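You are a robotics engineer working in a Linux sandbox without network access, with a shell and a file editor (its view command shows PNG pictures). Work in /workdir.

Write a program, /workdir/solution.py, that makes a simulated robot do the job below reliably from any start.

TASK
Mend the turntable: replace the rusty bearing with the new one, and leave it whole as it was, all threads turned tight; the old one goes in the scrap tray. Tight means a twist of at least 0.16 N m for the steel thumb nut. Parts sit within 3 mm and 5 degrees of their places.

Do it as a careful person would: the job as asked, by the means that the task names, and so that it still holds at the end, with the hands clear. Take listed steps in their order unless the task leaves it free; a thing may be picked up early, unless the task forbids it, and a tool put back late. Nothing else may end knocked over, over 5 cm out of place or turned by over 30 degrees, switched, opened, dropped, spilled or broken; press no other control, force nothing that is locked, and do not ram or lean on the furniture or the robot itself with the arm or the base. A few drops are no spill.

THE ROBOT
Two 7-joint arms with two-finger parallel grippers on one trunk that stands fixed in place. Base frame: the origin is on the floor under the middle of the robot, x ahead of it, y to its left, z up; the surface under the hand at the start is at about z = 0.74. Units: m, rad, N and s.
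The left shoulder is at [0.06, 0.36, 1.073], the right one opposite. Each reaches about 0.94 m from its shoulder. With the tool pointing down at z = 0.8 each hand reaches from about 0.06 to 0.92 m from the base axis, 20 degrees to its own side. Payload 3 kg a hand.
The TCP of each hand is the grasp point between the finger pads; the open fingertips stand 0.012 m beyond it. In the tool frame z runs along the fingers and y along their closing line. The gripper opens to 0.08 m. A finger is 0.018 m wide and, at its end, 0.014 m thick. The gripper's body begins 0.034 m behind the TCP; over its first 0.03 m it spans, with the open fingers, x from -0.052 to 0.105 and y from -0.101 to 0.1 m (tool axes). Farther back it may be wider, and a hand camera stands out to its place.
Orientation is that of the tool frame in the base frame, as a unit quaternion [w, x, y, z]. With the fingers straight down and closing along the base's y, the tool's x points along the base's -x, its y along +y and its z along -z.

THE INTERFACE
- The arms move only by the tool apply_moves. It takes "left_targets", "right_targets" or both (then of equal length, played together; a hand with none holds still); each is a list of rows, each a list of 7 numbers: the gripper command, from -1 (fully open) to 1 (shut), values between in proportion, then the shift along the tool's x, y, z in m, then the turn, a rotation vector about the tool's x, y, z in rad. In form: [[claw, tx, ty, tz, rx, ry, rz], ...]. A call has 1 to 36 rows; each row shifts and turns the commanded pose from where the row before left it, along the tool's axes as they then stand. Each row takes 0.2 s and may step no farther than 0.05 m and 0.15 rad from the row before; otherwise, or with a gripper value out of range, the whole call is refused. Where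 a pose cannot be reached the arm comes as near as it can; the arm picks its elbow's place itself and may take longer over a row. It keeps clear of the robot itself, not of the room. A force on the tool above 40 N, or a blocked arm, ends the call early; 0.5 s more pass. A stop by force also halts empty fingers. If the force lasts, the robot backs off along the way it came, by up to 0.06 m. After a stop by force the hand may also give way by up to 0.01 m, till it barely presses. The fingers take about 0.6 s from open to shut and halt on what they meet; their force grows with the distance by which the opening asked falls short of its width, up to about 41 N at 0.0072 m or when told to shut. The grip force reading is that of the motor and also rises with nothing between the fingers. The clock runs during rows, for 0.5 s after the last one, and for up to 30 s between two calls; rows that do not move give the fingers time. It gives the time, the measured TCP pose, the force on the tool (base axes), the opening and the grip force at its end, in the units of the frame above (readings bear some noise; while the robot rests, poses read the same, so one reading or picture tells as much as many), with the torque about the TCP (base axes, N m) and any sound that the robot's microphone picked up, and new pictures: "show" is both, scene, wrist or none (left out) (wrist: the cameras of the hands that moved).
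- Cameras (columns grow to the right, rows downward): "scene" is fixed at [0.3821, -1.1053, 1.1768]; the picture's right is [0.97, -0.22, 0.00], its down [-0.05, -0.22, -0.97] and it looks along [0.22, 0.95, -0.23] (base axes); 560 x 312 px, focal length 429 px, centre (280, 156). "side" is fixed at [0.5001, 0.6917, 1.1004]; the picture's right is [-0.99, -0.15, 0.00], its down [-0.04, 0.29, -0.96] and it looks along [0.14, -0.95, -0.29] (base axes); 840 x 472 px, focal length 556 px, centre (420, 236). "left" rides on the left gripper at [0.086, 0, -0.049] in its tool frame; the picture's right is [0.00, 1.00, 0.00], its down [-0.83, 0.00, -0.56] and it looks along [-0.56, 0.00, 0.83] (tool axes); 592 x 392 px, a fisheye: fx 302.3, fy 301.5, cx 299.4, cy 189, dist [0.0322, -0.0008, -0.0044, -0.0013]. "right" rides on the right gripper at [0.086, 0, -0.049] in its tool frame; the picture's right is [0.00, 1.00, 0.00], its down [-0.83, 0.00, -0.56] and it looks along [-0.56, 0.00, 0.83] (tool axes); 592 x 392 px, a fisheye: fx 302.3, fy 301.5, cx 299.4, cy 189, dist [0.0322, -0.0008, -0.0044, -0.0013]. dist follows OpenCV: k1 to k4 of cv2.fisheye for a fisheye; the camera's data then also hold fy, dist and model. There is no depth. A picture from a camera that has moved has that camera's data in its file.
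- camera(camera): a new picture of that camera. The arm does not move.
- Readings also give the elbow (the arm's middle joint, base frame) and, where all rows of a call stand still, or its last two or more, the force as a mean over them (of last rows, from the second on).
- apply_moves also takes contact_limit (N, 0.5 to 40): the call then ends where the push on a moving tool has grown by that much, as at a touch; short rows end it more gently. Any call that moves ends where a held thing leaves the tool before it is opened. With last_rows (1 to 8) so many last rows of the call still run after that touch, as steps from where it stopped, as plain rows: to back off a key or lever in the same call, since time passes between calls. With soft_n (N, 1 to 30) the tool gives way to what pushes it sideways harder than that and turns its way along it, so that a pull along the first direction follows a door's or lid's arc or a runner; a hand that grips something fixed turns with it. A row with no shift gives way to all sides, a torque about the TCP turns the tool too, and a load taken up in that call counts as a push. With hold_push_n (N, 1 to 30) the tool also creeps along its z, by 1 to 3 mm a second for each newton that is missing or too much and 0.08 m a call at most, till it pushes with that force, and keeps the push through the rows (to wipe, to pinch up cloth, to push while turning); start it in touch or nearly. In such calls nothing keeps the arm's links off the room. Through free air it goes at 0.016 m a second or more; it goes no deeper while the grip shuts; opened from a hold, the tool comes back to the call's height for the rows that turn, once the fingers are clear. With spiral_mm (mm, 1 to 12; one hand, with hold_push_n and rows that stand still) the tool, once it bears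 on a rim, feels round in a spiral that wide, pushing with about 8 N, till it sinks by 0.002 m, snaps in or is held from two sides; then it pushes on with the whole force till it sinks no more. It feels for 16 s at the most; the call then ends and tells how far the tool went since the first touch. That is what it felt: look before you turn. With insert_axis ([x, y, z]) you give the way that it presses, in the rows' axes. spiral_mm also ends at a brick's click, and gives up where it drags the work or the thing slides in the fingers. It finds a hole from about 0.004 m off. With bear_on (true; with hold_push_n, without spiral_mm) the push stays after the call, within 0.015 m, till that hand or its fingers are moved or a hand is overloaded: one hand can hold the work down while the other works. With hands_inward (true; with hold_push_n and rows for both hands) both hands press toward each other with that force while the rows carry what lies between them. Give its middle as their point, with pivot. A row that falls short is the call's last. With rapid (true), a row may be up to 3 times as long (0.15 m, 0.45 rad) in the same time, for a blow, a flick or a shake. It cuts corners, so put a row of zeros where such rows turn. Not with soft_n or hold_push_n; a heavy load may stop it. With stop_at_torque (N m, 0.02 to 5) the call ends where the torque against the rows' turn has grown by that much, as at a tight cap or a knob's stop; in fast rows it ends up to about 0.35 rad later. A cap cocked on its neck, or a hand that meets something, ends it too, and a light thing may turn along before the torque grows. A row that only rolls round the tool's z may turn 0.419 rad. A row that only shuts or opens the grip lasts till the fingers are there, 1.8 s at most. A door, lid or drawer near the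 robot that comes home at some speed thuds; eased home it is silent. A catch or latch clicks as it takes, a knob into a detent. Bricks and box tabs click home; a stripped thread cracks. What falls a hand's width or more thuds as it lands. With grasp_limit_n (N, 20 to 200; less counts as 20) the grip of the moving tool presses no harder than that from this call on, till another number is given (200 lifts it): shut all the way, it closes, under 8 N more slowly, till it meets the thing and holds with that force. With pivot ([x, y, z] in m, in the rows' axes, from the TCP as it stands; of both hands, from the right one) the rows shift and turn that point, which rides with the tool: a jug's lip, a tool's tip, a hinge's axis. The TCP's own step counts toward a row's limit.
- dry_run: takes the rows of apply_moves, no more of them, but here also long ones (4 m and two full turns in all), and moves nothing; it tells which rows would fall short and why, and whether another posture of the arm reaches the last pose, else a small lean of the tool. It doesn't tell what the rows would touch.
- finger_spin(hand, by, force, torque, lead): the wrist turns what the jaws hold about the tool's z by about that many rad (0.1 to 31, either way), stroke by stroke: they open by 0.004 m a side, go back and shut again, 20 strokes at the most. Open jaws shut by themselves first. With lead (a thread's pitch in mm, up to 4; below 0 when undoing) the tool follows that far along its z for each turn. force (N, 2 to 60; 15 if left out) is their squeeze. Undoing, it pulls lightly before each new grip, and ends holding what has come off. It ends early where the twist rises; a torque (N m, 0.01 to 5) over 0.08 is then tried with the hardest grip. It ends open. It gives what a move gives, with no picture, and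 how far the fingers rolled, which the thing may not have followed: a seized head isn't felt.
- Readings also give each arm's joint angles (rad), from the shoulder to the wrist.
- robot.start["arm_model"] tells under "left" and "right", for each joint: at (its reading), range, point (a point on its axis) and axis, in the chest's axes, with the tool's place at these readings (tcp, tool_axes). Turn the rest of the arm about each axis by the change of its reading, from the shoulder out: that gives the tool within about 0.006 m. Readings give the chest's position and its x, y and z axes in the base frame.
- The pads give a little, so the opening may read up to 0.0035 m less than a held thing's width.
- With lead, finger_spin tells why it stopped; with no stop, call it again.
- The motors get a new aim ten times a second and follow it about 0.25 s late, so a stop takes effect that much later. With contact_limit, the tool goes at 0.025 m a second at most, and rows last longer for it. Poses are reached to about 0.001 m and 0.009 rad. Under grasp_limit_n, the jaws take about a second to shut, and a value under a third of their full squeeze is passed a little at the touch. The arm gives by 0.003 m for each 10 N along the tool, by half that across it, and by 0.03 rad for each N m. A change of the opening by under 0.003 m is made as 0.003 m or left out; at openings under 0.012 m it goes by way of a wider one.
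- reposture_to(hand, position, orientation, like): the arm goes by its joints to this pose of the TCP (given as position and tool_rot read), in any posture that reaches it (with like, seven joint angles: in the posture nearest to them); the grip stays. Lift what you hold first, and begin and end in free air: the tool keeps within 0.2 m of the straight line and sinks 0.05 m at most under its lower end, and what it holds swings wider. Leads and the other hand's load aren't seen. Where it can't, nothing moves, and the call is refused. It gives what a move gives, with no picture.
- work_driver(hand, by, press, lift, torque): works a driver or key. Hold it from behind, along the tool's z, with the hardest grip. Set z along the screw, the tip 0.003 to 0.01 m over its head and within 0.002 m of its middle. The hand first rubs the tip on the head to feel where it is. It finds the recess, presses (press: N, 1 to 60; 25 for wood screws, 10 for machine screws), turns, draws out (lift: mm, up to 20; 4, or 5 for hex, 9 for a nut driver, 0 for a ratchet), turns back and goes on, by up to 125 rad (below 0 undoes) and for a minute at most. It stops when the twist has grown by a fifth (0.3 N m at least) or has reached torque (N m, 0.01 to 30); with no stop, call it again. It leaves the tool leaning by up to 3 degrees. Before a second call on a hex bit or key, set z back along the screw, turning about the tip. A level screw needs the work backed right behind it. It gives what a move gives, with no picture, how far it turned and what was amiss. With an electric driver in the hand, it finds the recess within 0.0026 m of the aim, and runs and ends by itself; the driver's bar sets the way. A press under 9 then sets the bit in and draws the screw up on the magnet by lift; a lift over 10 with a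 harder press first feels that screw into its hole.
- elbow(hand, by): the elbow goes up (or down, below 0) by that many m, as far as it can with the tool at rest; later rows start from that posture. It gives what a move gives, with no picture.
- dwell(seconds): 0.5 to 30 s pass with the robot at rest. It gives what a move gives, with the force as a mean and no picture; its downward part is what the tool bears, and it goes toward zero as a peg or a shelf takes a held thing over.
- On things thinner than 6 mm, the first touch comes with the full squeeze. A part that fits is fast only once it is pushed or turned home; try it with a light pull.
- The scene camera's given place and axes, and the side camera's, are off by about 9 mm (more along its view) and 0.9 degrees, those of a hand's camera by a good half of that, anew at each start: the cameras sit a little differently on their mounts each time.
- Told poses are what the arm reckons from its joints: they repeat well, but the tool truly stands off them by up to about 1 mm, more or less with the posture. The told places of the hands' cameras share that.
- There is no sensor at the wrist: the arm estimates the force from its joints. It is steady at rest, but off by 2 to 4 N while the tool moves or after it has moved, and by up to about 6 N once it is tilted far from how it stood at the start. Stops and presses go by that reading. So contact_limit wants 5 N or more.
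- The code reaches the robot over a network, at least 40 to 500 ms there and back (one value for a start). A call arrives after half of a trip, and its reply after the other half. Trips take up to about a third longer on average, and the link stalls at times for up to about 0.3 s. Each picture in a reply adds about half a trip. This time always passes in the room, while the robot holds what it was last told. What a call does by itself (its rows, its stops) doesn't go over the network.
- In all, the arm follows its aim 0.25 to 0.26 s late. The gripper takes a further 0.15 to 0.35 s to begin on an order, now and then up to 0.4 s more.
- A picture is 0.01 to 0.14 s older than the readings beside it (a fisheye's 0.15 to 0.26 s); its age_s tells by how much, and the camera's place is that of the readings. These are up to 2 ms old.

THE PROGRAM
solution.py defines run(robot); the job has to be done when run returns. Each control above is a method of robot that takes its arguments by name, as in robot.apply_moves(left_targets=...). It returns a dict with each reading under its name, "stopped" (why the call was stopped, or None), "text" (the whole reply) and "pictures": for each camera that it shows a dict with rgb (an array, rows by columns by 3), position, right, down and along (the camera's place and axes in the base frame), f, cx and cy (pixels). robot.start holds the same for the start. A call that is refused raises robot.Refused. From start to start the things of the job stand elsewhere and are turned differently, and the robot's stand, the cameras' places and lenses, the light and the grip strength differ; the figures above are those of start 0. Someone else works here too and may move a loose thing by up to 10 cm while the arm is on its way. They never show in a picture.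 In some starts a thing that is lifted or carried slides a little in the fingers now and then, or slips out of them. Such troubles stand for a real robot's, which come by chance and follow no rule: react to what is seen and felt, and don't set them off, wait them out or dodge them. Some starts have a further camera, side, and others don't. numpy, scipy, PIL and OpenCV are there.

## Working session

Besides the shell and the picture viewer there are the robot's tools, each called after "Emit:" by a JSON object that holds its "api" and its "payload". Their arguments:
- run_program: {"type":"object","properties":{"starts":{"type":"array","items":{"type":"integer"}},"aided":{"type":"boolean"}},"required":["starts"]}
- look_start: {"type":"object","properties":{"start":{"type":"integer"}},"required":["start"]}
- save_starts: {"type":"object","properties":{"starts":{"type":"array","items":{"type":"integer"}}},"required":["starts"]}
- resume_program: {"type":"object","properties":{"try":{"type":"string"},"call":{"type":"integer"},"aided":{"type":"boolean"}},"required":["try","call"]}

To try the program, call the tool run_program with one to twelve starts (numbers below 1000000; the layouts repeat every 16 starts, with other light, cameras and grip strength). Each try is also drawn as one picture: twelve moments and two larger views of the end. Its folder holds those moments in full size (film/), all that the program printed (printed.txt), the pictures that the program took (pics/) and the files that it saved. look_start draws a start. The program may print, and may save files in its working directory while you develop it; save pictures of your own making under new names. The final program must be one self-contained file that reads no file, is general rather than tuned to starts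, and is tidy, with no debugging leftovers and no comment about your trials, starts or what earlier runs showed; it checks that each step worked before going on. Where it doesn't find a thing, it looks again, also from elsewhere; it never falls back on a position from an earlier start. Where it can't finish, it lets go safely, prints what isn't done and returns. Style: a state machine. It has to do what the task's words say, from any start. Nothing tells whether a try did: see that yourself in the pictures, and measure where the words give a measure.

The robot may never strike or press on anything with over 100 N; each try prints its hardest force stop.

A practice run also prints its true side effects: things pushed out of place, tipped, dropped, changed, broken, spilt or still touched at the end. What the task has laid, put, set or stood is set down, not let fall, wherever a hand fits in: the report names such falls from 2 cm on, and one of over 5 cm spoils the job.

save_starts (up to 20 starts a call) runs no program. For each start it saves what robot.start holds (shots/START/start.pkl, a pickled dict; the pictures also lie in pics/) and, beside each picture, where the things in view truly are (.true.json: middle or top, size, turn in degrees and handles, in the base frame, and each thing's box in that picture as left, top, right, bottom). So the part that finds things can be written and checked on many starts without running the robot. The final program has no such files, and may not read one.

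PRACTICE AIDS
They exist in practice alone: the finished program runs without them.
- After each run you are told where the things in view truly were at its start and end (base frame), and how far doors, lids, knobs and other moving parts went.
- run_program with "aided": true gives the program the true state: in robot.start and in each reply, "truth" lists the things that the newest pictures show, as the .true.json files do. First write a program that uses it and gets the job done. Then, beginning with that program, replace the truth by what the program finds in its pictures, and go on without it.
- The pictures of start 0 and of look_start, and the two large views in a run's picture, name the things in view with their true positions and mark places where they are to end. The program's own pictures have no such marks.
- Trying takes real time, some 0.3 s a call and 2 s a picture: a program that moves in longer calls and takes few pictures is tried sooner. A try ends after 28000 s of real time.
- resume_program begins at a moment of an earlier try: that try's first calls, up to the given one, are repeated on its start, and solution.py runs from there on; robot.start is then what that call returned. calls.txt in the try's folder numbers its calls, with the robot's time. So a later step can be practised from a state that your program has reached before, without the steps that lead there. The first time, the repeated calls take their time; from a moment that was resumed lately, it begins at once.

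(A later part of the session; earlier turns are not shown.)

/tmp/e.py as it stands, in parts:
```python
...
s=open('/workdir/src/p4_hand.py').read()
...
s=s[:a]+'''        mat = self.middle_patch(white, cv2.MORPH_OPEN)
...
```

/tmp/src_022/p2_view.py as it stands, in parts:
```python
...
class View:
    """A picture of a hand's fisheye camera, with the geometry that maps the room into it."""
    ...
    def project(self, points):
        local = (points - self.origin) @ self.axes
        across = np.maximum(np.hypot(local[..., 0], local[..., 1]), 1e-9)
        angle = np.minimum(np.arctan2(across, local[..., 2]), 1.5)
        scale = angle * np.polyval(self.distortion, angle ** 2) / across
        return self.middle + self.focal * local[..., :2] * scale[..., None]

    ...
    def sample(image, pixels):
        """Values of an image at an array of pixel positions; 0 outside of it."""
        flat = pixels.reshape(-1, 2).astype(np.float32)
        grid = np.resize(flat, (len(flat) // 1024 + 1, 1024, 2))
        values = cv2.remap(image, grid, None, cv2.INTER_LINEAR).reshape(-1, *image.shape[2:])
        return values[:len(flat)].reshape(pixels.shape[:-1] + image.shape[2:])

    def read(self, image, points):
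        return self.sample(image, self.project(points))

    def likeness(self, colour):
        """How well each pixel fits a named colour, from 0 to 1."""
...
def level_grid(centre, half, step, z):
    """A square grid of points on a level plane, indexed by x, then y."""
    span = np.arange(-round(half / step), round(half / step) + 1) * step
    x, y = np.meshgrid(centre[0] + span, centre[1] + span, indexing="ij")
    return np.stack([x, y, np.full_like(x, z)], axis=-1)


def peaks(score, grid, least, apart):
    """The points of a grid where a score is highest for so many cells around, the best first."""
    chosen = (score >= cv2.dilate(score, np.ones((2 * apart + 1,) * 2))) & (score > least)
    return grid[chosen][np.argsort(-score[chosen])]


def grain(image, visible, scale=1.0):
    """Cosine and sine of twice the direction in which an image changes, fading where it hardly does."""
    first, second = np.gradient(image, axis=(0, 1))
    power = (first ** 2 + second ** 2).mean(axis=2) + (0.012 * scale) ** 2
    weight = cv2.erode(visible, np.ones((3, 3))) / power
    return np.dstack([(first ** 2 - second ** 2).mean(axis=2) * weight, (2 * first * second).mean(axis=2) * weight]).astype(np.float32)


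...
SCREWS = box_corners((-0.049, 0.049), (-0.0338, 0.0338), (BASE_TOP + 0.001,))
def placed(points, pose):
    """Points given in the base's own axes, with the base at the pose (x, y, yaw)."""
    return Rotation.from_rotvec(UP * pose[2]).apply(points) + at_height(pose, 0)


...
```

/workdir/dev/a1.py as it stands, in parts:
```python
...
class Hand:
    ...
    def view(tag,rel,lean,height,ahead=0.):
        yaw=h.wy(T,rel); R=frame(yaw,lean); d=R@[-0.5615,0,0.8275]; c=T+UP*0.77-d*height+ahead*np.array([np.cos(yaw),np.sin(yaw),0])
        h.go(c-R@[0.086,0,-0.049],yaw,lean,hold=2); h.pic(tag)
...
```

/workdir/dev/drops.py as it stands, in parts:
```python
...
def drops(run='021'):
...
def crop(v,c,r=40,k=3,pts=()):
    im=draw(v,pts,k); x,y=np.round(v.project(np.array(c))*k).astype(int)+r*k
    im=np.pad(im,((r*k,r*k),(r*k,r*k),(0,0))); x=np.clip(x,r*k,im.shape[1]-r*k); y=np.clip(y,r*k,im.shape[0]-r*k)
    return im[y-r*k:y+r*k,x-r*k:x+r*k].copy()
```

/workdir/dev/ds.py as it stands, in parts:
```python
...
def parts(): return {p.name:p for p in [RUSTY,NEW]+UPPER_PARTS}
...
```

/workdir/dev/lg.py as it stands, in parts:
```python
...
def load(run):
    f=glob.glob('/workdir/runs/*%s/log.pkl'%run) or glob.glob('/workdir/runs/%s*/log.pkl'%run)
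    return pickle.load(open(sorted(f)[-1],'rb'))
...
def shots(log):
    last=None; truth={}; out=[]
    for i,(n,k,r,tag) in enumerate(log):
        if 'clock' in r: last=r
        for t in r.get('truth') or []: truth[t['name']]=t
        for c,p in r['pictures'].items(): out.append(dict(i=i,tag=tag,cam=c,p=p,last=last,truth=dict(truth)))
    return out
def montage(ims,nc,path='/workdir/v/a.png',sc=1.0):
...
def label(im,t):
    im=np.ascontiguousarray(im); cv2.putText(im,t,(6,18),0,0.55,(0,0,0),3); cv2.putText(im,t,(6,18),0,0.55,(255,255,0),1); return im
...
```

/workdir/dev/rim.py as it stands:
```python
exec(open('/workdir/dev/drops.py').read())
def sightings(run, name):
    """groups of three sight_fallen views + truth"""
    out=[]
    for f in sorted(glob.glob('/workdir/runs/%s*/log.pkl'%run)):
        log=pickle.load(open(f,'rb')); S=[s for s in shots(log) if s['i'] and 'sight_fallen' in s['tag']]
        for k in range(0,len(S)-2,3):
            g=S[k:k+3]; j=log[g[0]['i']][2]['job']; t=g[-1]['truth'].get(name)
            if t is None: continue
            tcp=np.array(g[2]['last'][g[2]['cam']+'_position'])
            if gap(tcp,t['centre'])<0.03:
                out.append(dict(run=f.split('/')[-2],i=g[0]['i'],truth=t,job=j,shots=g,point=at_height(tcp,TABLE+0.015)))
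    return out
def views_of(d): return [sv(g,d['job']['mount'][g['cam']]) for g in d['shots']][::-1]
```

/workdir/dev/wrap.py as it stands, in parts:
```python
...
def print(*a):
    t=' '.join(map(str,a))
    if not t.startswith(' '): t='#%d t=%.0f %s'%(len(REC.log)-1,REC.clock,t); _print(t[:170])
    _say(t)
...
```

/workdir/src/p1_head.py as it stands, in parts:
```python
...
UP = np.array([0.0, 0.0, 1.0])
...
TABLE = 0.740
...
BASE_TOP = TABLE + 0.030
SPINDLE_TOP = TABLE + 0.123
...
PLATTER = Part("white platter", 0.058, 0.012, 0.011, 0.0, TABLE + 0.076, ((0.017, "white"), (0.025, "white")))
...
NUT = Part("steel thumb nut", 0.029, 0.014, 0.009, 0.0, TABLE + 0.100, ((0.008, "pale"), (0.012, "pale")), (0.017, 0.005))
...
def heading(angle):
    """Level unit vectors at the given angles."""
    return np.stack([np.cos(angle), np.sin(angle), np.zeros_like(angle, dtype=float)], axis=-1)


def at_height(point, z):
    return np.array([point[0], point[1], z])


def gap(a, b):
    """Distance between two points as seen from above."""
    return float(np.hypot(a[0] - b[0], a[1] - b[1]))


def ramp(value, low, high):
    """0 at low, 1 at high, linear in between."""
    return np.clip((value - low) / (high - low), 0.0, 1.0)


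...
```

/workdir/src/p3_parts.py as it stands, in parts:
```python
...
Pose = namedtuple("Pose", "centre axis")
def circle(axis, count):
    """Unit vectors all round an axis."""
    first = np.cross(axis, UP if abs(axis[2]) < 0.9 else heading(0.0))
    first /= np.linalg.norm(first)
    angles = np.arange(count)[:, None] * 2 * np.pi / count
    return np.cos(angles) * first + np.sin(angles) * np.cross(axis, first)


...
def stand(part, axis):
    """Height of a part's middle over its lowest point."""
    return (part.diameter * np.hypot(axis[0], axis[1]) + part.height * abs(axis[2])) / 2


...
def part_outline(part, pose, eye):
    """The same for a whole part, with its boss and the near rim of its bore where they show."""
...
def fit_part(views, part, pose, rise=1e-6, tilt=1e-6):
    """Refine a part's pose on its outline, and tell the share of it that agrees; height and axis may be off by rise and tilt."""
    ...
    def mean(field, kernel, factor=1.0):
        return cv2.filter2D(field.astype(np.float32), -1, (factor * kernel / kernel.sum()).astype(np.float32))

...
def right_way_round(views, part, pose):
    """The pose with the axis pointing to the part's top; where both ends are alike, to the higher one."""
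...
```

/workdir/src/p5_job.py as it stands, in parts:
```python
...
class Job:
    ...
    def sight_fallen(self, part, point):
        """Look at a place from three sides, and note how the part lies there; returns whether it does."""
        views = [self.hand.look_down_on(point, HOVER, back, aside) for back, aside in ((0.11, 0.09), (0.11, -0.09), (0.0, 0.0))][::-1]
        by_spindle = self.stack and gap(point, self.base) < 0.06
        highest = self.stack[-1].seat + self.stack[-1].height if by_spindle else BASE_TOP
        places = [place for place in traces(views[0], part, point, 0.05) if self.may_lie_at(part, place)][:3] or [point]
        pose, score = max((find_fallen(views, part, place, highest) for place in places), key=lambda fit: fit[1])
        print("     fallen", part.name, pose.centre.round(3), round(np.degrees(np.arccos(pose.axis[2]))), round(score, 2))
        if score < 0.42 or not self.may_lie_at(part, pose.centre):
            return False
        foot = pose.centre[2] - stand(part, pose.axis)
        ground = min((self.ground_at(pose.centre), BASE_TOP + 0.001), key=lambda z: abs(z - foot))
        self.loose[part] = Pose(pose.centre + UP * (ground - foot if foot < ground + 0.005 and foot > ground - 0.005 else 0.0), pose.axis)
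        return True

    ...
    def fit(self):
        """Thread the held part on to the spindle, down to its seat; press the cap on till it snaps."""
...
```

```bash
cd /workdir && cat >> dev/rim.py <<'EOF'
def all_sightings(runs):
    out=[]
    for f in [f for r in runs for f in sorted(glob.glob('/workdir/runs/%s*/log.pkl'%r))]:
        log=pickle.load(open(f,'rb')); S=[s for s in shots(log) if s['i'] and 'sight_fallen' in s['tag']]
        notes=open(f.replace('log.pkl','notes.txt')).read()
        looks=[(int(a),b) for a,b in re.findall(r'#(\d+) t=\d+ Looking for the (.*)\.',notes)]
        for k in range(0,len(S)-2,3):
            g=S[k:k+3]; j=log[g[0]['i']][2]['job']; name=[b for a,b in looks if a<g[0]['i']][-1]; t=g[-1]['truth'].get(name)
            tcp=np.array(g[2]['last'][g[2]['cam']+'_position'])
            out.append(dict(run=f.split('/')[-2],i=g[0]['i'],name=name,truth=t,job=j,shots=g,there=gap(tcp,t['centre'])<0.04,point=at_height(tcp,TABLE+0.015),all=g[-1]['truth']))
    return out
EOF
cat > /tmp/r4.py <<'EOF'
exec(open('/workdir/dev/rim.py').read())
D=all_sightings(('022','023','024'))
pickle.dump(D,open('/tmp/sights.pkl','wb'))
print(Counter((d['name'],d['there']) for d in D))
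ims=[]
for d in D:
    if 'nut' in d['name'] and not d['there'] and len(ims)<48:
        v=views_of(d)[0]; ims.append(label(crop(v,d['point'],70,1),d['run'][-2:]+' %d'%d['i']))
montage(ims,8)
EOF
python3 /tmp/r4.py
```

```text
Counter({('steel thumb nut', False): 60, ('steel thumb nut', True): 20, ('red dust cap', True): 14, ('red dust cap', False): 11, ('brass sleeve', False): 8, ('brass sleeve', True): 5, ('blue collar', True): 4, ('white platter', False): 3, ('black index disc', True): 2, ('new bearing', True): 2, ('white platter', True): 1, ('new bearing', False): 1})
```

View /workdir/v/a.png

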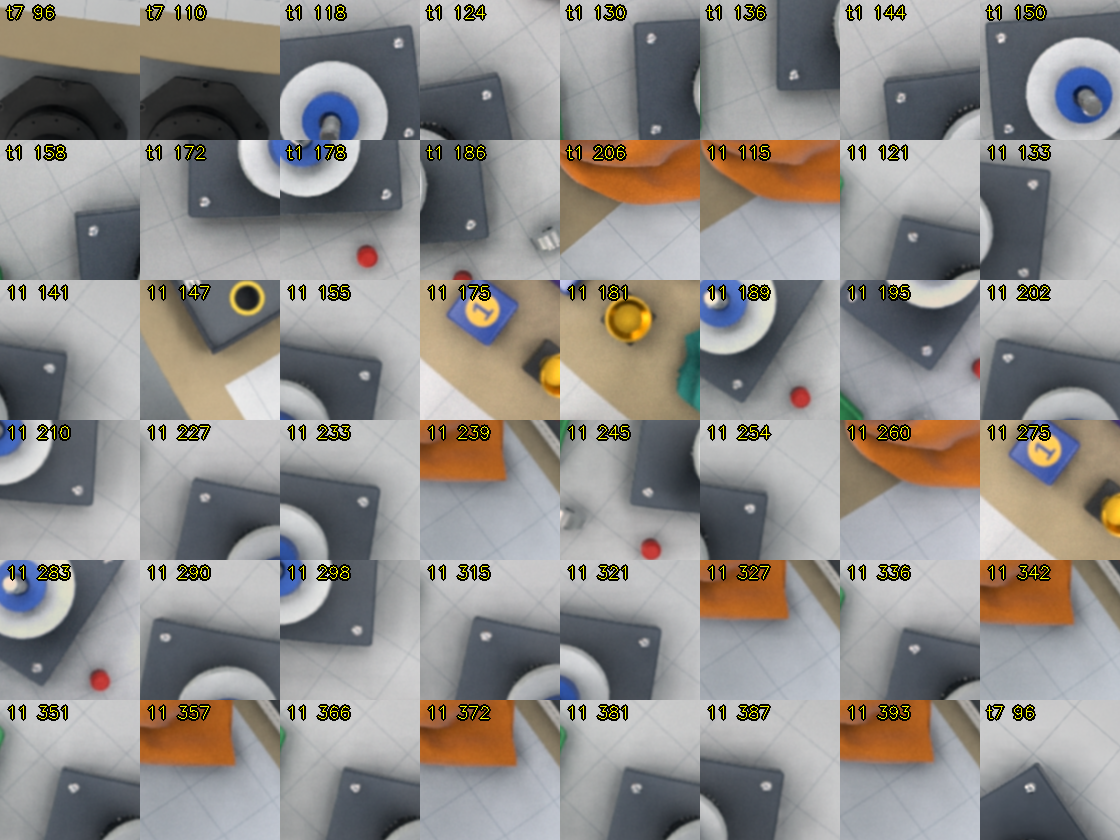

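```bash
cd /workdir && cat > /tmp/r5.py <<'EOF'
exec(open('/workdir/dev/rim.py').read())
D=[d for d in pickle.load(open('/tmp/sights.pkl','rb')) if 'nut' in d['name'] and d['there']]
ims=[]
for d in D:
    if 60<d['truth']['tilt']<120 and d['i'] in (164,127,108) or d['i'] in (109,135,106):
        for v in views_of(d):
            g=np.gradient(v.rgb.mean(axis=2)); m=np.hypot(*g)/(cv2.GaussianBlur(v.rgb.mean(axis=2),(0,0),2)+0.1)
            a=crop(v,d['truth']['centre'],32,2)
            v.rgb=np.dstack([ramp(m,0.01,0.06)]*3).astype(np.float32)
            ims+= [a,crop(v,d['truth']['centre'],32,2)]
montage(ims,6,sc=1.4)
EOF
python3 /tmp/r5.py
```

```text
(no output)
```

View /workdir/v/a.png

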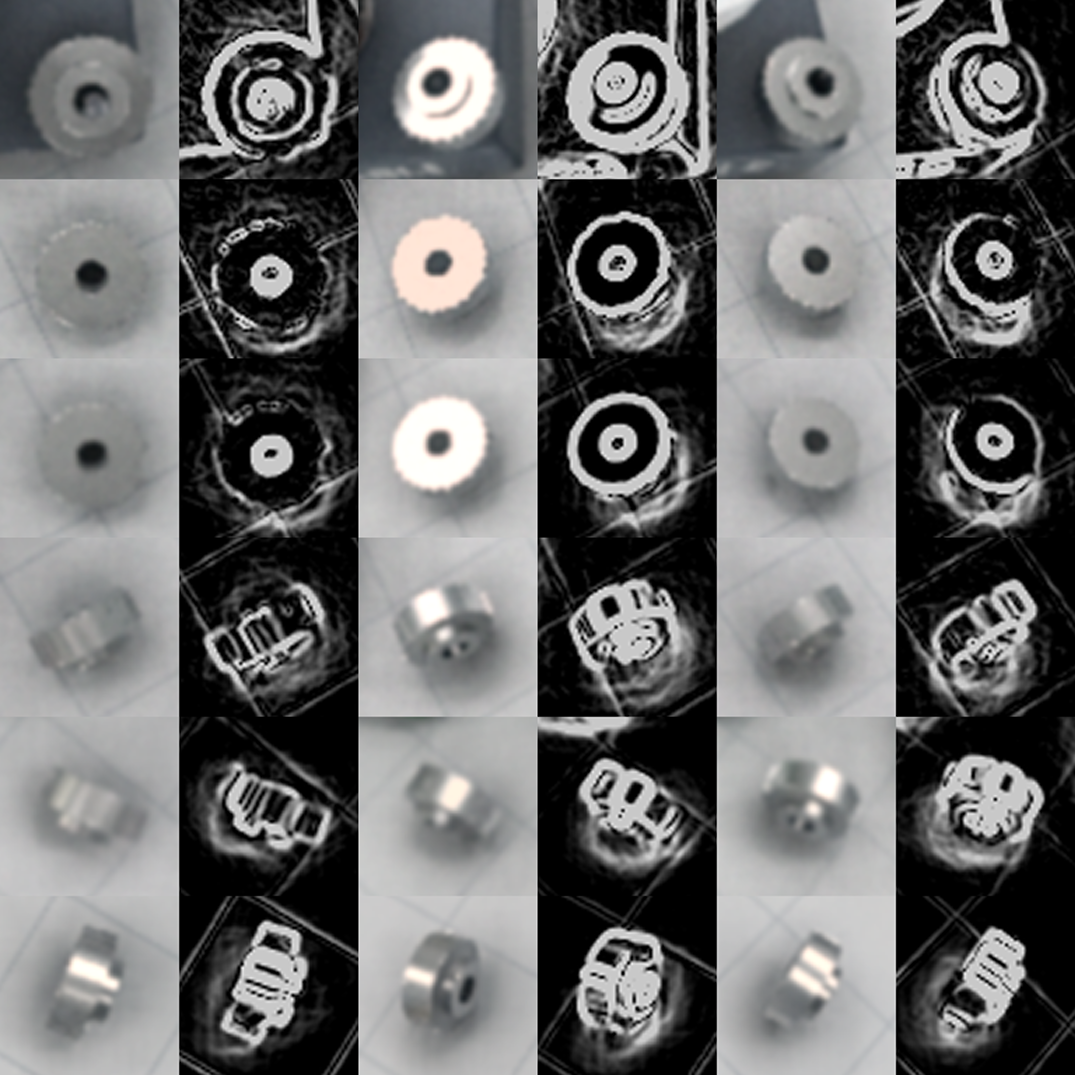

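```bash
cd /workdir && cat > /tmp/r6.py <<'EOF'
exec(open('/workdir/dev/rim.py').read())
D=[d for d in pickle.load(open('/tmp/sights.pkl','rb')) if 'nut' in d['name']]
MODE=sys.argv[1]; W=float(sys.argv[2])
def traces(view, part, centre, half):
    grid = level_grid(centre, half, 0.001, TABLE + 0.015)
    fits = view.read(view.likeness('pale'), grid)
    light = view.read(view.rgb.mean(axis=2), grid); vis=cv2.erode(view.read(view.visible, grid),np.ones((5,5)))
    pixel = np.linalg.norm(view.origin - grid,axis=2) / view.focal[0] /0.001
    a,b=np.gradient(light); m=np.hypot(a,b)
    w=ramp(m*pixel/(light+0.1),0.02,0.06)*vis/(m**2+1e-9)
    J=[cv2.GaussianBlur((x*w).astype(np.float32),(0,0),7) for x in (a*a+b*b,a*a-b*b,2*a*b)]
    score=(J[0]-np.hypot(J[1],J[2])-cv2.GaussianBlur((m*m*w).astype(np.float32),(0,0),20))* ramp(cv2.GaussianBlur(fits, (0, 0), 7), 0.4, 0.7)
    P=peaks(score,grid,0.02,12)
    return [(p,float(score[tuple(np.round((p-grid[0,0])[:2]*1e3).astype(int))])) for p in P]
for d in D:
    V=views_of(d); t=d['truth']; c=np.array(t['centre']); v=V[0]
    ray=c+(v.origin-c)*(TABLE+0.015-c[2])/(v.origin[2]-c[2])
    T=traces(v,NUT,d['point'],0.05)
    print(d['run'],d['i'],d['there'],t['tilt'],[(round(gap(x,ray)*1e3),round(s,2)) for x,s in T][:3])
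EOF
python3 /tmp/r6.py a 1 | sort -k3,3 -s | cut -c1-120
```

```text
023_start7 96 False 180 []
023_start7 110 False 180 []
024_start1 118 False 90 [(102, 0.2), (118, 0.09)]
024_start1 124 False 90 [(103, 0.19)]
024_start1 130 False 90 [(179, 0.16), (154, 0.13)]
024_start1 136 False 90 [(156, 0.21)]
024_start1 144 False 90 [(180, 0.16), (123, 0.06)]
024_start1 150 False 90 [(182, 0.14), (93, 0.08), (158, 0.06)]
024_start1 158 False 90 [(179, 0.19)]
024_start1 172 False 90 [(158, 0.21)]
024_start1 178 False 90 [(79, 0.15), (58, 0.13), (78, 0.11)]
024_start1 186 False 90 [(4, 0.23), (61, 0.11), (71, 0.11)]
024_start1 206 False 90 []
024_start11 115 False 90 []
024_start11 121 False 90 [(112, 0.18)]
024_start11 133 False 90 [(188, 0.22)]
024_start11 141 False 90 [(185, 0.2)]
024_start11 147 False 90 [(301, 0.09), (237, 0.07), (264, 0.07)]
024_start11 155 False 90 [(186, 0.2)]
024_start11 175 False 90 [(381, 0.05)]
024_start11 181 False 90 [(381, 0.05), (411, 0.03)]
024_start11 189 False 90 [(59, 0.17), (77, 0.16)]
024_start11 195 False 90 [(61, 0.21), (65, 0.15)]
024_start11 202 False 90 [(110, 0.16)]
024_start11 210 False 90 [(161, 0.21)]
024_start11 227 False 90 [(113, 0.16)]
024_start11 233 False 90 [(186, 0.21)]
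024_start11 239 False 90 []
024_start11 245 False 90 [(64, 0.16), (2, 0.16), (65, 0.15)]
024_start11 254 False 90 [(185, 0.2)]
024_start11 260 False 90 []
024_start11 275 False 90 [(390, 0.03)]
024_start11 283 False 90 [(78, 0.17), (59, 0.16)]
024_start11 290 False 90 [(110, 0.16)]
024_start11 298 False 90 [(161, 0.19)]
024_start11 315 False 90 [(112, 0.17)]
024_start11 321 False 90 [(188, 0.21)]
024_start11 327 False 90 []
024_start11 336 False 90 [(111, 0.17)]
024_start11 342 False 90 []
024_start11 351 False 90 [(112, 0.17)]
024_start11 357 False 90 []
024_start11 366 False 90 [(112, 0.17)]
024_start11 372 False 90 []
024_start11 381 False 90 [(113, 0.18)]
024_start11 387 False 90 [(186, 0.21), (135, 0.03)]
024_start11 393 False 90 []
024_start7 96 False 90 [(205, 0.19)]
024_start7 102 False 90 [(197, 0.19)]
024_start7 114 False 90 [(248, 0.04)]
024_start7 139 False 90 [(206, 0.16)]
024_start7 145 False 90 [(138, 0.2)]
024_start7 159 False 90 [(197, 0.18)]
024_start7 165 False 90 [(206, 0.17)]
024_start7 173 False 90 [(135, 0.18), (207, 0.12)]
024_start7 179 False 90 [(136, 0.2)]
024_start7 185 False 90 [(199, 0.18), (134, 0.08)]
024_start7 194 False 90 [(86, 0.17), (133, 0.07), (137, 0.07)]
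024_start7 202 False 90 [(129, 0.15), (94, 0.14)]
024_start7 210 False 90 [(406, 0.04), (406, 0.02)]
022_start1 109 True 180 [(7, 0.21)]
022_start1 130 True 179 [(5, 0.27), (65, 0.07)]
022_start1 151 True 180 [(2, 0.27)]
022_start2 98 True 180 [(3, 0.24), (21, 0.15)]
022_start4 105 True 180 [(3, 0.27)]
022_start5 135 True 0 [(43, 0.19), (2, 0.18), (63, 0.03)]
023_start1 106 True 0 [(3, 0.2), (67, 0.03)]
023_start9 99 True 0 [(1, 0.19), (61, 0.11)]
024_start1 99 True 180 [(3, 0.26)]
024_start1 164 True 90 [(10, 0.19)]
024_start11 96 True 180 [(2, 0.25), (35, 0.21)]
024_start11 127 True 90 [(7, 0.24), (54, 0.09), (45, 0.04)]
024_start11 266 True 90 [(9, 0.21)]
024_start12 96 True 0 [(2, 0.19), (34, 0.17)]
024_start12 115 True 0 [(1, 0.19), (64, 0.14)]
024_start13 101 True 0 [(2, 0.15), (35, 0.14)]
024_start14 131 True 0 [(2, 0.19)]
024_start7 108 True 90 [(5, 0.2)]
024_start7 133 True 90 [(1, 0.19)]
024_start7 151 True 90 [(4, 0.21)]
```

```bash
cd /workdir && cat > /tmp/r7.py <<'EOF'
exec(open('/workdir/dev/rim.py').read())
D=[d for d in pickle.load(open('/tmp/sights.pkl','rb')) if 'nut' in d['name']]
FLOOR=float(sys.argv[1]); W=float(sys.argv[2]); SEL=sys.argv[3]
def flank(part,pose,eye):
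    out=circle(pose.axis,24); sight=(eye-pose.centre)/np.linalg.norm(eye-pose.centre)
    out=out[out@sight>0.5]
    return pose.centre+out*part.diameter/2+pose.axis*part.boss[1]/2, np.tile(pose.axis,(len(out),1))
def find_fallen(views, part, trace, highest):
    colours = [np.max([view.likeness(colour) for _, colour in part.rings], axis=0) for view in views]
    grains = [cv2.GaussianBlur(grain(view.rgb, view.visible), (0, 0), 1.0) for view in views]
    maps = [np.dstack([each, colour, view.visible]) for each, colour, view in zip(grains, colours, views)]
    def scores(pose, shifts):
        total = 0
        for view, image in zip(views, maps):
            points, along, _ = part_outline(part, pose, view.origin)
            p2,a2=flank(part,pose,view.origin)
            points,along=np.vstack([points,p2]),np.vstack([along,a2*W])
            step = view.project(points + 1e-4 * along) - view.project(points)
            twice, length = 2 * np.arctan2(step[:, 1], step[:, 0]), np.linalg.norm(step, axis=1)
            offsets = (view.project(pose.centre + shifts) - view.project(pose.centre))[:, None]
            rim = view.sample(image, view.project(points) + offsets)
            body = view.sample(image, view.project(pose.centre + 0.75 * (points[:48:2] - pose.centre)) + offsets)
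            lined_up = np.maximum(rim[..., 0] * np.cos(twice) - rim[..., 1] * np.sin(twice),FLOOR)@length
            total += lined_up / np.maximum(rim[..., 3] @ length, 0.7 * length.sum()) * ramp(body[..., 2].sum(axis=1) / (body[..., 3].sum(axis=1) + 1), 0.2, 0.7)
        return total / len(views)
    global SC; SC=scores
    tilts = np.radians(np.arange(0, 181 if part.bevel else 91, 22.5))
    axes = [UP * np.cos(tilt) + out * np.sin(tilt) for tilt in tilts for out in circle(UP, max(1, round(16 * np.sin(tilt))))]
    shifts = level_grid((0, 0), 0.004 + part.diameter / 6, 0.0015, 0).reshape(-1, 3)
    guesses = []
    for axis, floor in product(axes, np.arange(TABLE, highest + 0.004, 0.008)):
        rise = floor + stand(part, axis) - trace[2]
        pose = Pose(trace + (views[0].origin - trace) * rise / (views[0].origin[2] - trace[2]), axis)
        rated = scores(pose, shifts)
        guesses.append((rated.max(), Pose(pose.centre + shifts[rated.argmax()], axis)))
    poses = [fit_part(views, part, pose, 0.01, 0.3)[0] for _, pose in sorted(guesses, key=lambda guess: -guess[0])[:12]]
    pose, score = max([(pose, float(scores(pose, np.zeros((1, 3)))[0])) for pose in poses], key=lambda fit: fit[1])
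    return fit_part(views, part, right_way_round(views, part, pose), 0.01, 0.3)[0], score
for k,d in enumerate(D):
    t=d['truth']; rim=60<t['tilt']<120
    if SEL=='rim' and not (rim and d['there']): continue
    if SEL=='flat' and (rim or not d['there']): continue
    if SEL=='false' and (d['there'] or k%3): continue
    V=views_of(d); c=np.array(t['centre']); v=V[0]
    ray=c+(v.origin-c)*(TABLE+0.015-c[2])/(v.origin[2]-c[2]) if d['there'] else d['point']
    pose,sc=find_fallen(V,NUT,ray,0.772)
    s='%s %d tilt %d: sc %.2f %s tilt %d'%(d['run'],d['i'],t['tilt'],sc,((pose.centre-c)*1e3).round(1),np.degrees(np.arccos(pose.axis[2])))
    if rim and d['there']:
        best=max((fit_part(V,NUT,Pose(c,heading(a)),0.001,0.1) for a in np.arange(0,2*np.pi,np.pi/12)),key=lambda f:f[1])
        s+=' true score %.2f axis off %d'%(SC(best[0],np.zeros((1,3)))[0],np.degrees(np.arccos(best[0].axis@pose.axis)))
    print(s)
EOF
(python3 /tmp/r7.py -1 3 rim > /tmp/o1 &  python3 /tmp/r7.py 0 3 rim > /tmp/o2; wait); cat /tmp/o1; echo; cat /tmp/o2
```

```text
024_start1 164 tilt 90: sc 0.35 [3.6 0.2 0.3] tilt 79 true score 0.33 axis off 8
024_start11 127 tilt 90: sc 0.34 [-1.2  0.3  0.9] tilt 163 true score 0.29 axis off 105
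024_start11 266 tilt 90: sc 0.35 [-1.   1.7 -1.6] tilt 154 true score 0.33 axis off 97
024_start7 108 tilt 90: sc 0.37 [-8.7  1.1  2.2] tilt 167 true score 0.42 axis off 89
024_start7 133 tilt 90: sc 0.37 [-9.  -0.   1.6] tilt 165 true score 0.36 axis off 103
024_start7 151 tilt 90: sc 0.40 [0.4 4.3 0.9] tilt 84 true score 0.42 axis off 10

024_start1 164 tilt 90: sc 0.39 [3.6 0.2 0.3] tilt 79 true score 0.37 axis off 8
024_start11 127 tilt 90: sc 0.41 [-1.  -0.4 -9. ] tilt 157 true score 0.35 axis off 95
024_start11 266 tilt 90: sc 0.40 [ 0.2 -0.3  0.9] tilt 133 true score 0.38 axis off 46
024_start7 108 tilt 90: sc 0.43 [ 0.2  4.8 -1. ] tilt 85 true score 0.46 axis off 3
024_start7 133 tilt 90: sc 0.43 [-0.1  5.1 -0.2] tilt 83 true score 0.41 axis off 8
024_start7 151 tilt 90: sc 0.45 [0.4 4.3 0.9] tilt 84 true score 0.45 axis off 10
```

```bash
cd /workdir && cp -r src /tmp/src_024 && python3 - <<'EOF'
s=open('/tmp/r7.py').read()
s=s.replace("        return total / len(views)\n","""        foot = pose.centre[2] - stand(part, pose.axis)
        resting = min(abs(foot - TABLE), abs(foot - BASE_TOP)) < 0.004 and not 0.25 < abs(pose.axis[2]) < 0.97
        return total / len(views) - 0.1 * (not resting)
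""")
s=s.replace("""            lined_up = np.max""","""            halo = view.sample(image, view.project(pose.centre + 1.6 * (points[:48:2] - pose.centre)) + offsets)
            total -= HALO * halo[..., 4].mean(axis=1)
            lined_up = np.max""")
s=s.replace("np.dstack([each, colour, view.visible])","np.dstack([each, colour, view.visible, cv2.dilate(ramp(np.linalg.norm(each,axis=2),0.6,0.85),np.ones((3,3)))])")
s=s.replace("SEL=sys.argv[3]","SEL=sys.argv[3]; HALO=float(sys.argv[4])")
s=s.replace("view.sample(image,","samp(image,").replace("def flank","def samp(im,px): return np.concatenate([View.sample(im[...,:4].copy(),px),View.sample(im[...,4].copy(),px)[...,None]],-1)\ndef flank")
open('/tmp/r7.py','w').write(s)
EOF
(python3 /tmp/r7.py 0 3 rim 0 > /tmp/o1 &  python3 /tmp/r7.py 0 3 rim 0.5 > /tmp/o2; wait); cat /tmp/o1; echo; cat /tmp/o2
```

```text
024_start1 164 tilt 90: sc 0.39 [3.6 0.2 0.3] tilt 79 true score 0.37 axis off 8
024_start11 127 tilt 90: sc 0.41 [-1.5  0.3  0.6] tilt 175 true score 0.35 axis off 100
024_start11 266 tilt 90: sc 0.40 [ 6.6 -1.2 -2.9] tilt 82 true score 0.38 axis off 10
024_start7 108 tilt 90: sc 0.46 [0.4 0.6 1.3] tilt 88 true score 0.46 axis off 0
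024_start7 133 tilt 90: sc 0.43 [-0.1  5.1 -0.2] tilt 83 true score 0.41 axis off 8
024_start7 151 tilt 90: sc 0.45 [0.4 4.3 0.9] tilt 84 true score 0.45 axis off 10

024_start1 164 tilt 90: sc 0.38 [-3.7  2.  -8. ] tilt 169 true score 0.26 axis off 98
024_start11 127 tilt 90: sc 0.36 [-1.5  0.3  0.6] tilt 175 true score 0.22 axis off 100
024_start11 266 tilt 90: sc 0.36 [-0.8  2.1 -5.3] tilt 169 true score 0.23 axis off 100
024_start7 108 tilt 90: sc 0.28 [-1.5  2.2 -6. ] tilt 158 true score 0.27 axis off 73
024_start7 133 tilt 90: sc 0.27 [-1.2  2.7 -6.3] tilt 151 true score 0.23 axis off 66
024_start7 151 tilt 90: sc 0.35 [ 0.7  1.8 -3.8] tilt 162 true score 0.30 axis off 70
```

```bash
cd /workdir && python3 - <<'EOF'
s=open('/tmp/r7.py').read()
s=s.replace("grain(view.rgb, view.visible)","grain(view.rgb - cv2.GaussianBlur(view.rgb,(0,0),HP), view.visible, GS)")
s=s.replace("HALO=float(sys.argv[4])","HALO=0; HP=float(sys.argv[4]); GS=float(sys.argv[5])")
open('/tmp/r8.py','w').write(s)
EOF
for a in "3 0.7" "2 0.5"; do (python3 /tmp/r8.py 0 3 rim $a > /tmp/o1 &  python3 /tmp/r8.py -1 3 rim $a > /tmp/o2; wait); echo $a; cat /tmp/o1; echo; cat /tmp/o2; done
```

```text
3 0.7
024_start1 164 tilt 90: sc 0.33 [-0.8  0.8  2.3] tilt 87 true score 0.33 axis off 0
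024_start11 127 tilt 90: sc 0.34 [-0.2 -1.4  3.2] tilt 89 true score 0.29 axis off 8
024_start11 266 tilt 90: sc 0.33 [ 6.6 -1.2 -2.9] tilt 82 true score 0.33 axis off 10
024_start7 108 tilt 90: sc 0.41 [0.5 0.7 1.3] tilt 88 true score 0.41 axis off 0
024_start7 133 tilt 90: sc 0.37 [0.9 0.2 1.9] tilt 91 true score 0.38 axis off 0
024_start7 151 tilt 90: sc 0.38 [0.7 3.9 0.4] tilt 88 true score 0.40 axis off 5

024_start1 164 tilt 90: sc 0.30 [-0.8  0.8  2.3] tilt 87 true score 0.29 axis off 0
024_start11 127 tilt 90: sc 0.31 [-0.2 -1.4  3.2] tilt 89 true score 0.23 axis off 8
024_start11 266 tilt 90: sc 0.29 [-1.1  1.3  6.6] tilt 87 true score 0.28 axis off 172
024_start7 108 tilt 90: sc 0.37 [0.5 0.7 1.3] tilt 88 true score 0.37 axis off 0
024_start7 133 tilt 90: sc 0.32 [ 0.1  4.8 -0.2] tilt 85 true score 0.33 axis off 6
024_start7 151 tilt 90: sc 0.34 [0.7 3.9 0.4] tilt 88 true score 0.37 axis off 5
2 0.5
024_start1 164 tilt 90: sc 0.33 [-0.8  0.8  2.3] tilt 87 true score 0.33 axis off 0
024_start11 127 tilt 90: sc 0.34 [-0.2 -1.4  3.2] tilt 89 true score 0.30 axis off 8
024_start11 266 tilt 90: sc 0.33 [3.9 2.4 3.5] tilt 91 true score 0.33 axis off 10
024_start7 108 tilt 90: sc 0.40 [0.5 0.7 1.3] tilt 88 true score 0.40 axis off 0
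024_start7 133 tilt 90: sc 0.38 [0.9 0.2 1.9] tilt 91 true score 0.38 axis off 0
024_start7 151 tilt 90: sc 0.35 [0.7 3.9 0.4] tilt 88 true score 0.40 axis off 5

024_start1 164 tilt 90: sc 0.31 [-0.8  0.8  2.3] tilt 87 true score 0.30 axis off 0
024_start11 127 tilt 90: sc 0.31 [-0.2 -1.4  3.2] tilt 89 true score 0.24 axis off 8
024_start11 266 tilt 90: sc 0.29 [-1.1  1.3  6.6] tilt 87 true score 0.29 axis off 172
024_start7 108 tilt 90: sc 0.36 [0.5 0.7 1.3] tilt 88 true score 0.36 axis off 0
024_start7 133 tilt 90: sc 0.33 [0.9 0.2 1.8] tilt 91 true score 0.33 axis off 0
024_start7 151 tilt 90: sc 0.31 [0.7 3.9 0.4] tilt 88 true score 0.37 axis off 5
```

```bash
cd /workdir && (python3 /tmp/r8.py 0 3 flat 3 0.7 > /tmp/o1 &  python3 /tmp/r8.py 0 3 false 3 0.7 > /tmp/o2; wait); cat /tmp/o1; echo; cat /tmp/o2
```

```text
022_start1 109 tilt 180: sc 0.58 [-0.9  0.3  3.1] tilt 179
022_start1 130 tilt 179: sc 0.55 [-2.1  0.1  2.8] tilt 176
022_start1 151 tilt 180: sc 0.56 [-0.1  0.4  2.7] tilt 177
022_start2 98 tilt 180: sc 0.54 [-1.4 -0.6  2.9] tilt 178
022_start4 105 tilt 180: sc 0.53 [-0.2  0.   2.2] tilt 176
022_start5 135 tilt 0: sc 0.50 [-0.3  0.7  2. ] tilt 1
023_start1 106 tilt 0: sc 0.55 [-0.6  0.7  2.9] tilt 2
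023_start9 99 tilt 0: sc 0.56 [0.2 0.9 2.6] tilt 5
024_start1 99 tilt 180: sc 0.56 [-0.9  1.   2.9] tilt 178
024_start11 96 tilt 180: sc 0.58 [-0.6 -0.2  2.2] tilt 176
024_start12 96 tilt 0: sc 0.63 [-0.6  0.7  2.2] tilt 1
024_start12 115 tilt 0: sc 0.54 [0.7 0.2 2.9] tilt 4
024_start13 101 tilt 0: sc 0.60 [ 0.6 -0.3  1.5] tilt 1
024_start14 131 tilt 0: sc 0.57 [ 1.  -0.2  1.2] tilt 1

024_start1 124 tilt 90: sc 0.29 [101.6  10.3   5.4] tilt 81
024_start1 144 tilt 90: sc 0.29 [144.   99.6   4.8] tilt 96
024_start1 186 tilt 90: sc 0.24 [37.6 37.2  2.8] tilt 87
024_start11 115 tilt 90: sc 0.19 [176.5 176.1  -5.2] tilt 89
024_start11 133 tilt 90: sc 0.27 [153.3 -95.7   1.5] tilt 89
024_start11 155 tilt 90: sc 0.25 [169.8 -75.5  -1.1] tilt 89
024_start11 189 tilt 90: sc 0.24 [ 74.2 -72.7  -1.6] tilt 80
024_start11 210 tilt 90: sc 0.30 [ 110.8 -122.3    1.5] tilt 83
024_start11 239 tilt 90: sc 0.20 [239.2 129.8  -3.6] tilt 87
024_start11 260 tilt 90: sc 0.19 [176.7 182.    0.4] tilt 95
024_start11 283 tilt 90: sc 0.25 [ 74.1 -74.1  -0.9] tilt 77
024_start11 315 tilt 90: sc 0.26 [112.9   4.2  -2.8] tilt 91
024_start11 336 tilt 90: sc 0.27 [119.1   4.2   4. ] tilt 79
024_start11 357 tilt 90: sc 0.20 [226.2 138.9   0.6] tilt 93
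024_start11 381 tilt 90: sc 0.28 [119.6   4.9   4.6] tilt 90
024_start7 139 tilt 90: sc 0.31 [213.7  10.6   2.6] tilt 95
024_start7 159 tilt 90: sc 0.31 [184.3 -87.5  -0. ] tilt 104
024_start7 179 tilt 90: sc 0.33 [133.6  29.2   3.7] tilt 98
024_start7 202 tilt 90: sc 0.33 [109.3 -73.5   2.9] tilt 99
```

```bash
cd /workdir && cat > /tmp/r9.py <<'EOF'
exec(open('/workdir/dev/rim.py').read())
old=traces
SCALE=float(sys.argv[1]); LEAST=float(sys.argv[2])
def new(view, part, centre, half):
    grid = level_grid(centre, half, 0.001, TABLE + 0.015)
    fits=view.read(view.likeness(part.rings[0][1]), grid)
    pixel = np.linalg.norm(view.origin - at_height(centre, TABLE)) / view.focal[0]
    edges = grain(view.read(view.rgb, grid), view.read(view.visible, grid), SCALE*0.001/pixel)
    blur=lambda f,s: cv2.GaussianBlur(f,(0,0),s)
    busy=np.linalg.norm(edges,axis=2)
    score=(blur(busy,7)-np.linalg.norm(blur(edges,7),axis=2)-blur(busy,20))*ramp(blur(fits,7),0.4,0.7)
    P=peaks(score * view.read(view.visible, grid), grid, LEAST, 12)
    global SCO; SCO=[float(score[tuple(np.round((p-grid[0,0])[:2]*1e3).astype(int))]) for p in P]
    return P
cases=[]
for f in [f for r in ('022','023','024') for f in sorted(glob.glob('/workdir/runs/%s*/log.pkl'%r))]:
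    log=pickle.load(open(f,'rb')); notes=open(f.replace('log.pkl','notes.txt')).read()
    looks=[(int(a),b) for a,b in re.findall(r'#(\d+) t=\d+ Looking for the (.*)\.',notes)]
    n=0
    for s in shots(log):
        if s['tag']=='search/look_down_on':
            name=[b for a,b in looks if a<s['i']][-1]
            if name in(NUT.name,PLATTER.name) and s['truth'][name]['centre'][2]>0.7 and n<7:
                n+=1; cases.append((f.split('/')[-2],s,log[s['i']][2]['job'],name,s['truth'][name]))
for d in pickle.load(open('/tmp/drops.pkl','rb')):
    if d['name'] in(NUT.name,PLATTER.name): cases.append((d['run'],d['shots'][0],d['job'],d['name'],d['truth']))
P=parts()
for run,s,j,name,t in cases:
    v=sv(s,j['mount'][s['cam']]); c=np.array(t['centre']); tcp=np.array(s['last'][s['cam']+'_position'])
    drop=lambda p: p+(v.origin-p)*(TABLE+0.015-p[2])/(v.origin[2]-p[2])
    ray=drop(c); known=[drop(p) for p in [*placed(SCREWS,j['base']),at_height(j['base'],SPINDLE_TOP)]+[np.array(x[0]) for n,x in j['loose'].items() if n!=name]]
    if v.read(v.visible,c[None])[0]<0.9 or gap(c,tcp)>0.25: continue
    out=[]
    for fn in (old,new):
        T=list(fn(v,P[name],tcp,0.25)); sc=SCO if fn is new else [0]*len(T)
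        keep=[i for i,p in enumerate(T) if gap(p,j['base'])<0.25 and (fn is old or min(gap(p,k) for k in known)>0.012)]
        m=[r for r,i in enumerate(keep) if gap(T[i],ray)<0.014]
        out.append('%s/%d'%(m[0] if m else '-',len(keep))+(' %.2f off %d'%(sc[keep[m[0]]],gap(T[keep[m[0]]],ray)*1e3) if m else ''))
    print(run,s['i'],name[-7:],'tilt',t['tilt'],'z %.3f h %.2f'%(c[2],tcp[2]),' | '.join(out))
EOF
python3 /tmp/r9.py 2 0.08
```

```text
022_start1 107 umb nut tilt 180 z 0.779 h 0.97 0/16 0.00 off 1 | -/0
022_start1 128 umb nut tilt 179 z 0.747 h 0.97 0/19 0.00 off 0 | 0/1 0.27 off 2
022_start1 149 umb nut tilt 180 z 0.747 h 0.97 0/18 0.00 off 1 | 0/1 0.31 off 3
022_start2 96 umb nut tilt 180 z 0.747 h 0.97 0/18 0.00 off 2 | 0/1 0.23 off 6
022_start4 103 umb nut tilt 180 z 0.747 h 0.97 0/17 0.00 off 0 | 0/1 0.25 off 0
022_start5 133 umb nut tilt 0 z 0.747 h 0.97 0/20 0.00 off 0 | 0/2 0.17 off 6
023_start1 104 umb nut tilt 0 z 0.747 h 0.97 0/19 0.00 off 1 | 0/1 0.20 off 6
023_start7 94 umb nut tilt 180 z 0.747 h 0.97 0/15 0.00 off 3 | 0/2 0.26 off 2
023_start7 108 umb nut tilt 180 z 0.747 h 0.97 0/15 0.00 off 3 | 0/2 0.25 off 4
023_start8 301 platter tilt 180 z 0.746 h 0.97 0/9 0.00 off 5 | 0/1 0.21 off 5
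023_start8 321 platter tilt 180 z 0.746 h 1.08 0/7 0.00 off 2 | 0/2 0.22 off 2
023_start9 97 umb nut tilt 0 z 0.747 h 0.97 0/18 0.00 off 1 | 0/1 0.19 off 5
024_start1 97 umb nut tilt 180 z 0.747 h 0.97 0/18 0.00 off 0 | 0/1 0.26 off 1
024_start1 116 umb nut tilt 90 z 0.755 h 0.97 4/21 0.00 off 9 | 0/1 0.26 off 6
024_start1 142 umb nut tilt 90 z 0.755 h 1.08 3/14 0.00 off 6 | 0/1 0.33 off 1
024_start1 156 umb nut tilt 90 z 0.755 h 1.08 3/19 0.00 off 9 | 0/1 0.27 off 4
024_start1 170 umb nut tilt 90 z 0.755 h 1.08 2/8 0.00 off 6 | 0/1 0.34 off 4
024_start1 192 umb nut tilt 90 z 0.755 h 1.08 4/16 0.00 off 9 | 0/1 0.28 off 4
024_start11 94 umb nut tilt 180 z 0.747 h 0.97 0/13 0.00 off 1 | 0/1 0.25 off 5
024_start11 113 umb nut tilt 90 z 0.755 h 0.97 1/14 0.00 off 9 | 0/1 0.33 off 5
024_start11 139 umb nut tilt 90 z 0.755 h 1.08 5/13 0.00 off 11 | 0/1 0.29 off 8
024_start11 153 umb nut tilt 90 z 0.755 h 1.08 3/10 0.00 off 9 | 0/1 0.31 off 6
024_start11 187 umb nut tilt 90 z 0.755 h 1.08 10/13 0.00 off 7 | 0/2 0.22 off 9
024_start11 208 umb nut tilt 90 z 0.755 h 1.08 7/12 0.00 off 6 | 0/2 0.29 off 4
024_start11 225 umb nut tilt 90 z 0.755 h 0.97 5/12 0.00 off 9 | 0/1 0.20 off 6
024_start12 94 umb nut tilt 0 z 0.779 h 0.97 0/13 0.00 off 3 | -/0
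024_start12 113 umb nut tilt 0 z 0.747 h 0.97 1/17 0.00 off 2 | 0/1 0.25 off 3
024_start13 99 umb nut tilt 0 z 0.747 h 0.97 0/21 0.00 off 2 | 0/7 0.19 off 2
024_start14 129 umb nut tilt 0 z 0.747 h 0.97 0/21 0.00 off 3 | 0/1 0.23 off 0
024_start7 94 umb nut tilt 90 z 0.755 h 0.97 2/19 0.00 off 11 | 0/2 0.24 off 5
024_start7 131 umb nut tilt 90 z 0.755 h 0.97 2/14 0.00 off 5 | 0/2 0.24 off 8
024_start7 157 umb nut tilt 90 z 0.755 h 1.08 2/14 0.00 off 10 | 0/3 0.35 off 8
024_start7 171 umb nut tilt 90 z 0.755 h 1.08 5/16 0.00 off 4 | 0/1 0.37 off 3
024_start7 200 umb nut tilt 90 z 0.755 h 1.08 9/13 0.00 off 8 | 0/3 0.27 off 9
024_start7 208 umb nut tilt 90 z 0.755 h 1.08 6/12 0.00 off 7 | 0/2 0.31 off 6
021_start0 97 umb nut tilt 0 z 0.747 h 1.08 0/10 0.00 off 0 | 1/4 0.11 off 6
021_start1 100 umb nut tilt 0 z 0.747 h 1.08 0/9 0.00 off 1 | -/1
021_start9 100 umb nut tilt 0 z 0.747 h 1.08 1/15 0.00 off 2 | 0/4 0.26 off 3
021_start4 97 umb nut tilt 62 z 0.754 h 1.08 5/10 0.00 off 11 | 0/1 0.17 off 0
021_start2 97 umb nut tilt 180 z 0.747 h 1.08 0/10 0.00 off 4 | 0/6 0.36 off 3
021_start7 97 umb nut tilt 180 z 0.747 h 1.08 0/11 0.00 off 2 | 1/2 0.09 off 3
021_start4 133 platter tilt 19 z 0.755 h 1.08 0/5 0.00 off 3 | 0/2 0.11 off 4
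021_start0 133 platter tilt 123 z 0.767 h 1.08 -/5 | -/2
021_start1 136 platter tilt 180 z 0.746 h 1.08 0/6 0.00 off 1 | 1/3 0.15 off 1
021_start2 133 platter tilt 180 z 0.746 h 1.08 0/8 0.00 off 3 | 0/6 0.15 off 3
021_start3 121 platter tilt 180 z 0.746 h 1.08 0/6 0.00 off 2 | 0/4 0.16 off 2
021_start5 136 platter tilt 180 z 0.746 h 1.08 0/5 0.00 off 1 | 0/2 0.14 off 2
021_start7 131 platter tilt 180 z 0.746 h 1.08 0/7 0.00 off 3 | 1/3 0.12 off 4
021_start8 127 platter tilt 180 z 0.778 h 1.08 0/6 0.00 off 2 | 0/2 0.27 off 2
021_start9 136 platter tilt 180 z 0.746 h 1.08 1/4 0.00 off 1 | 1/2 0.10 off 1
```

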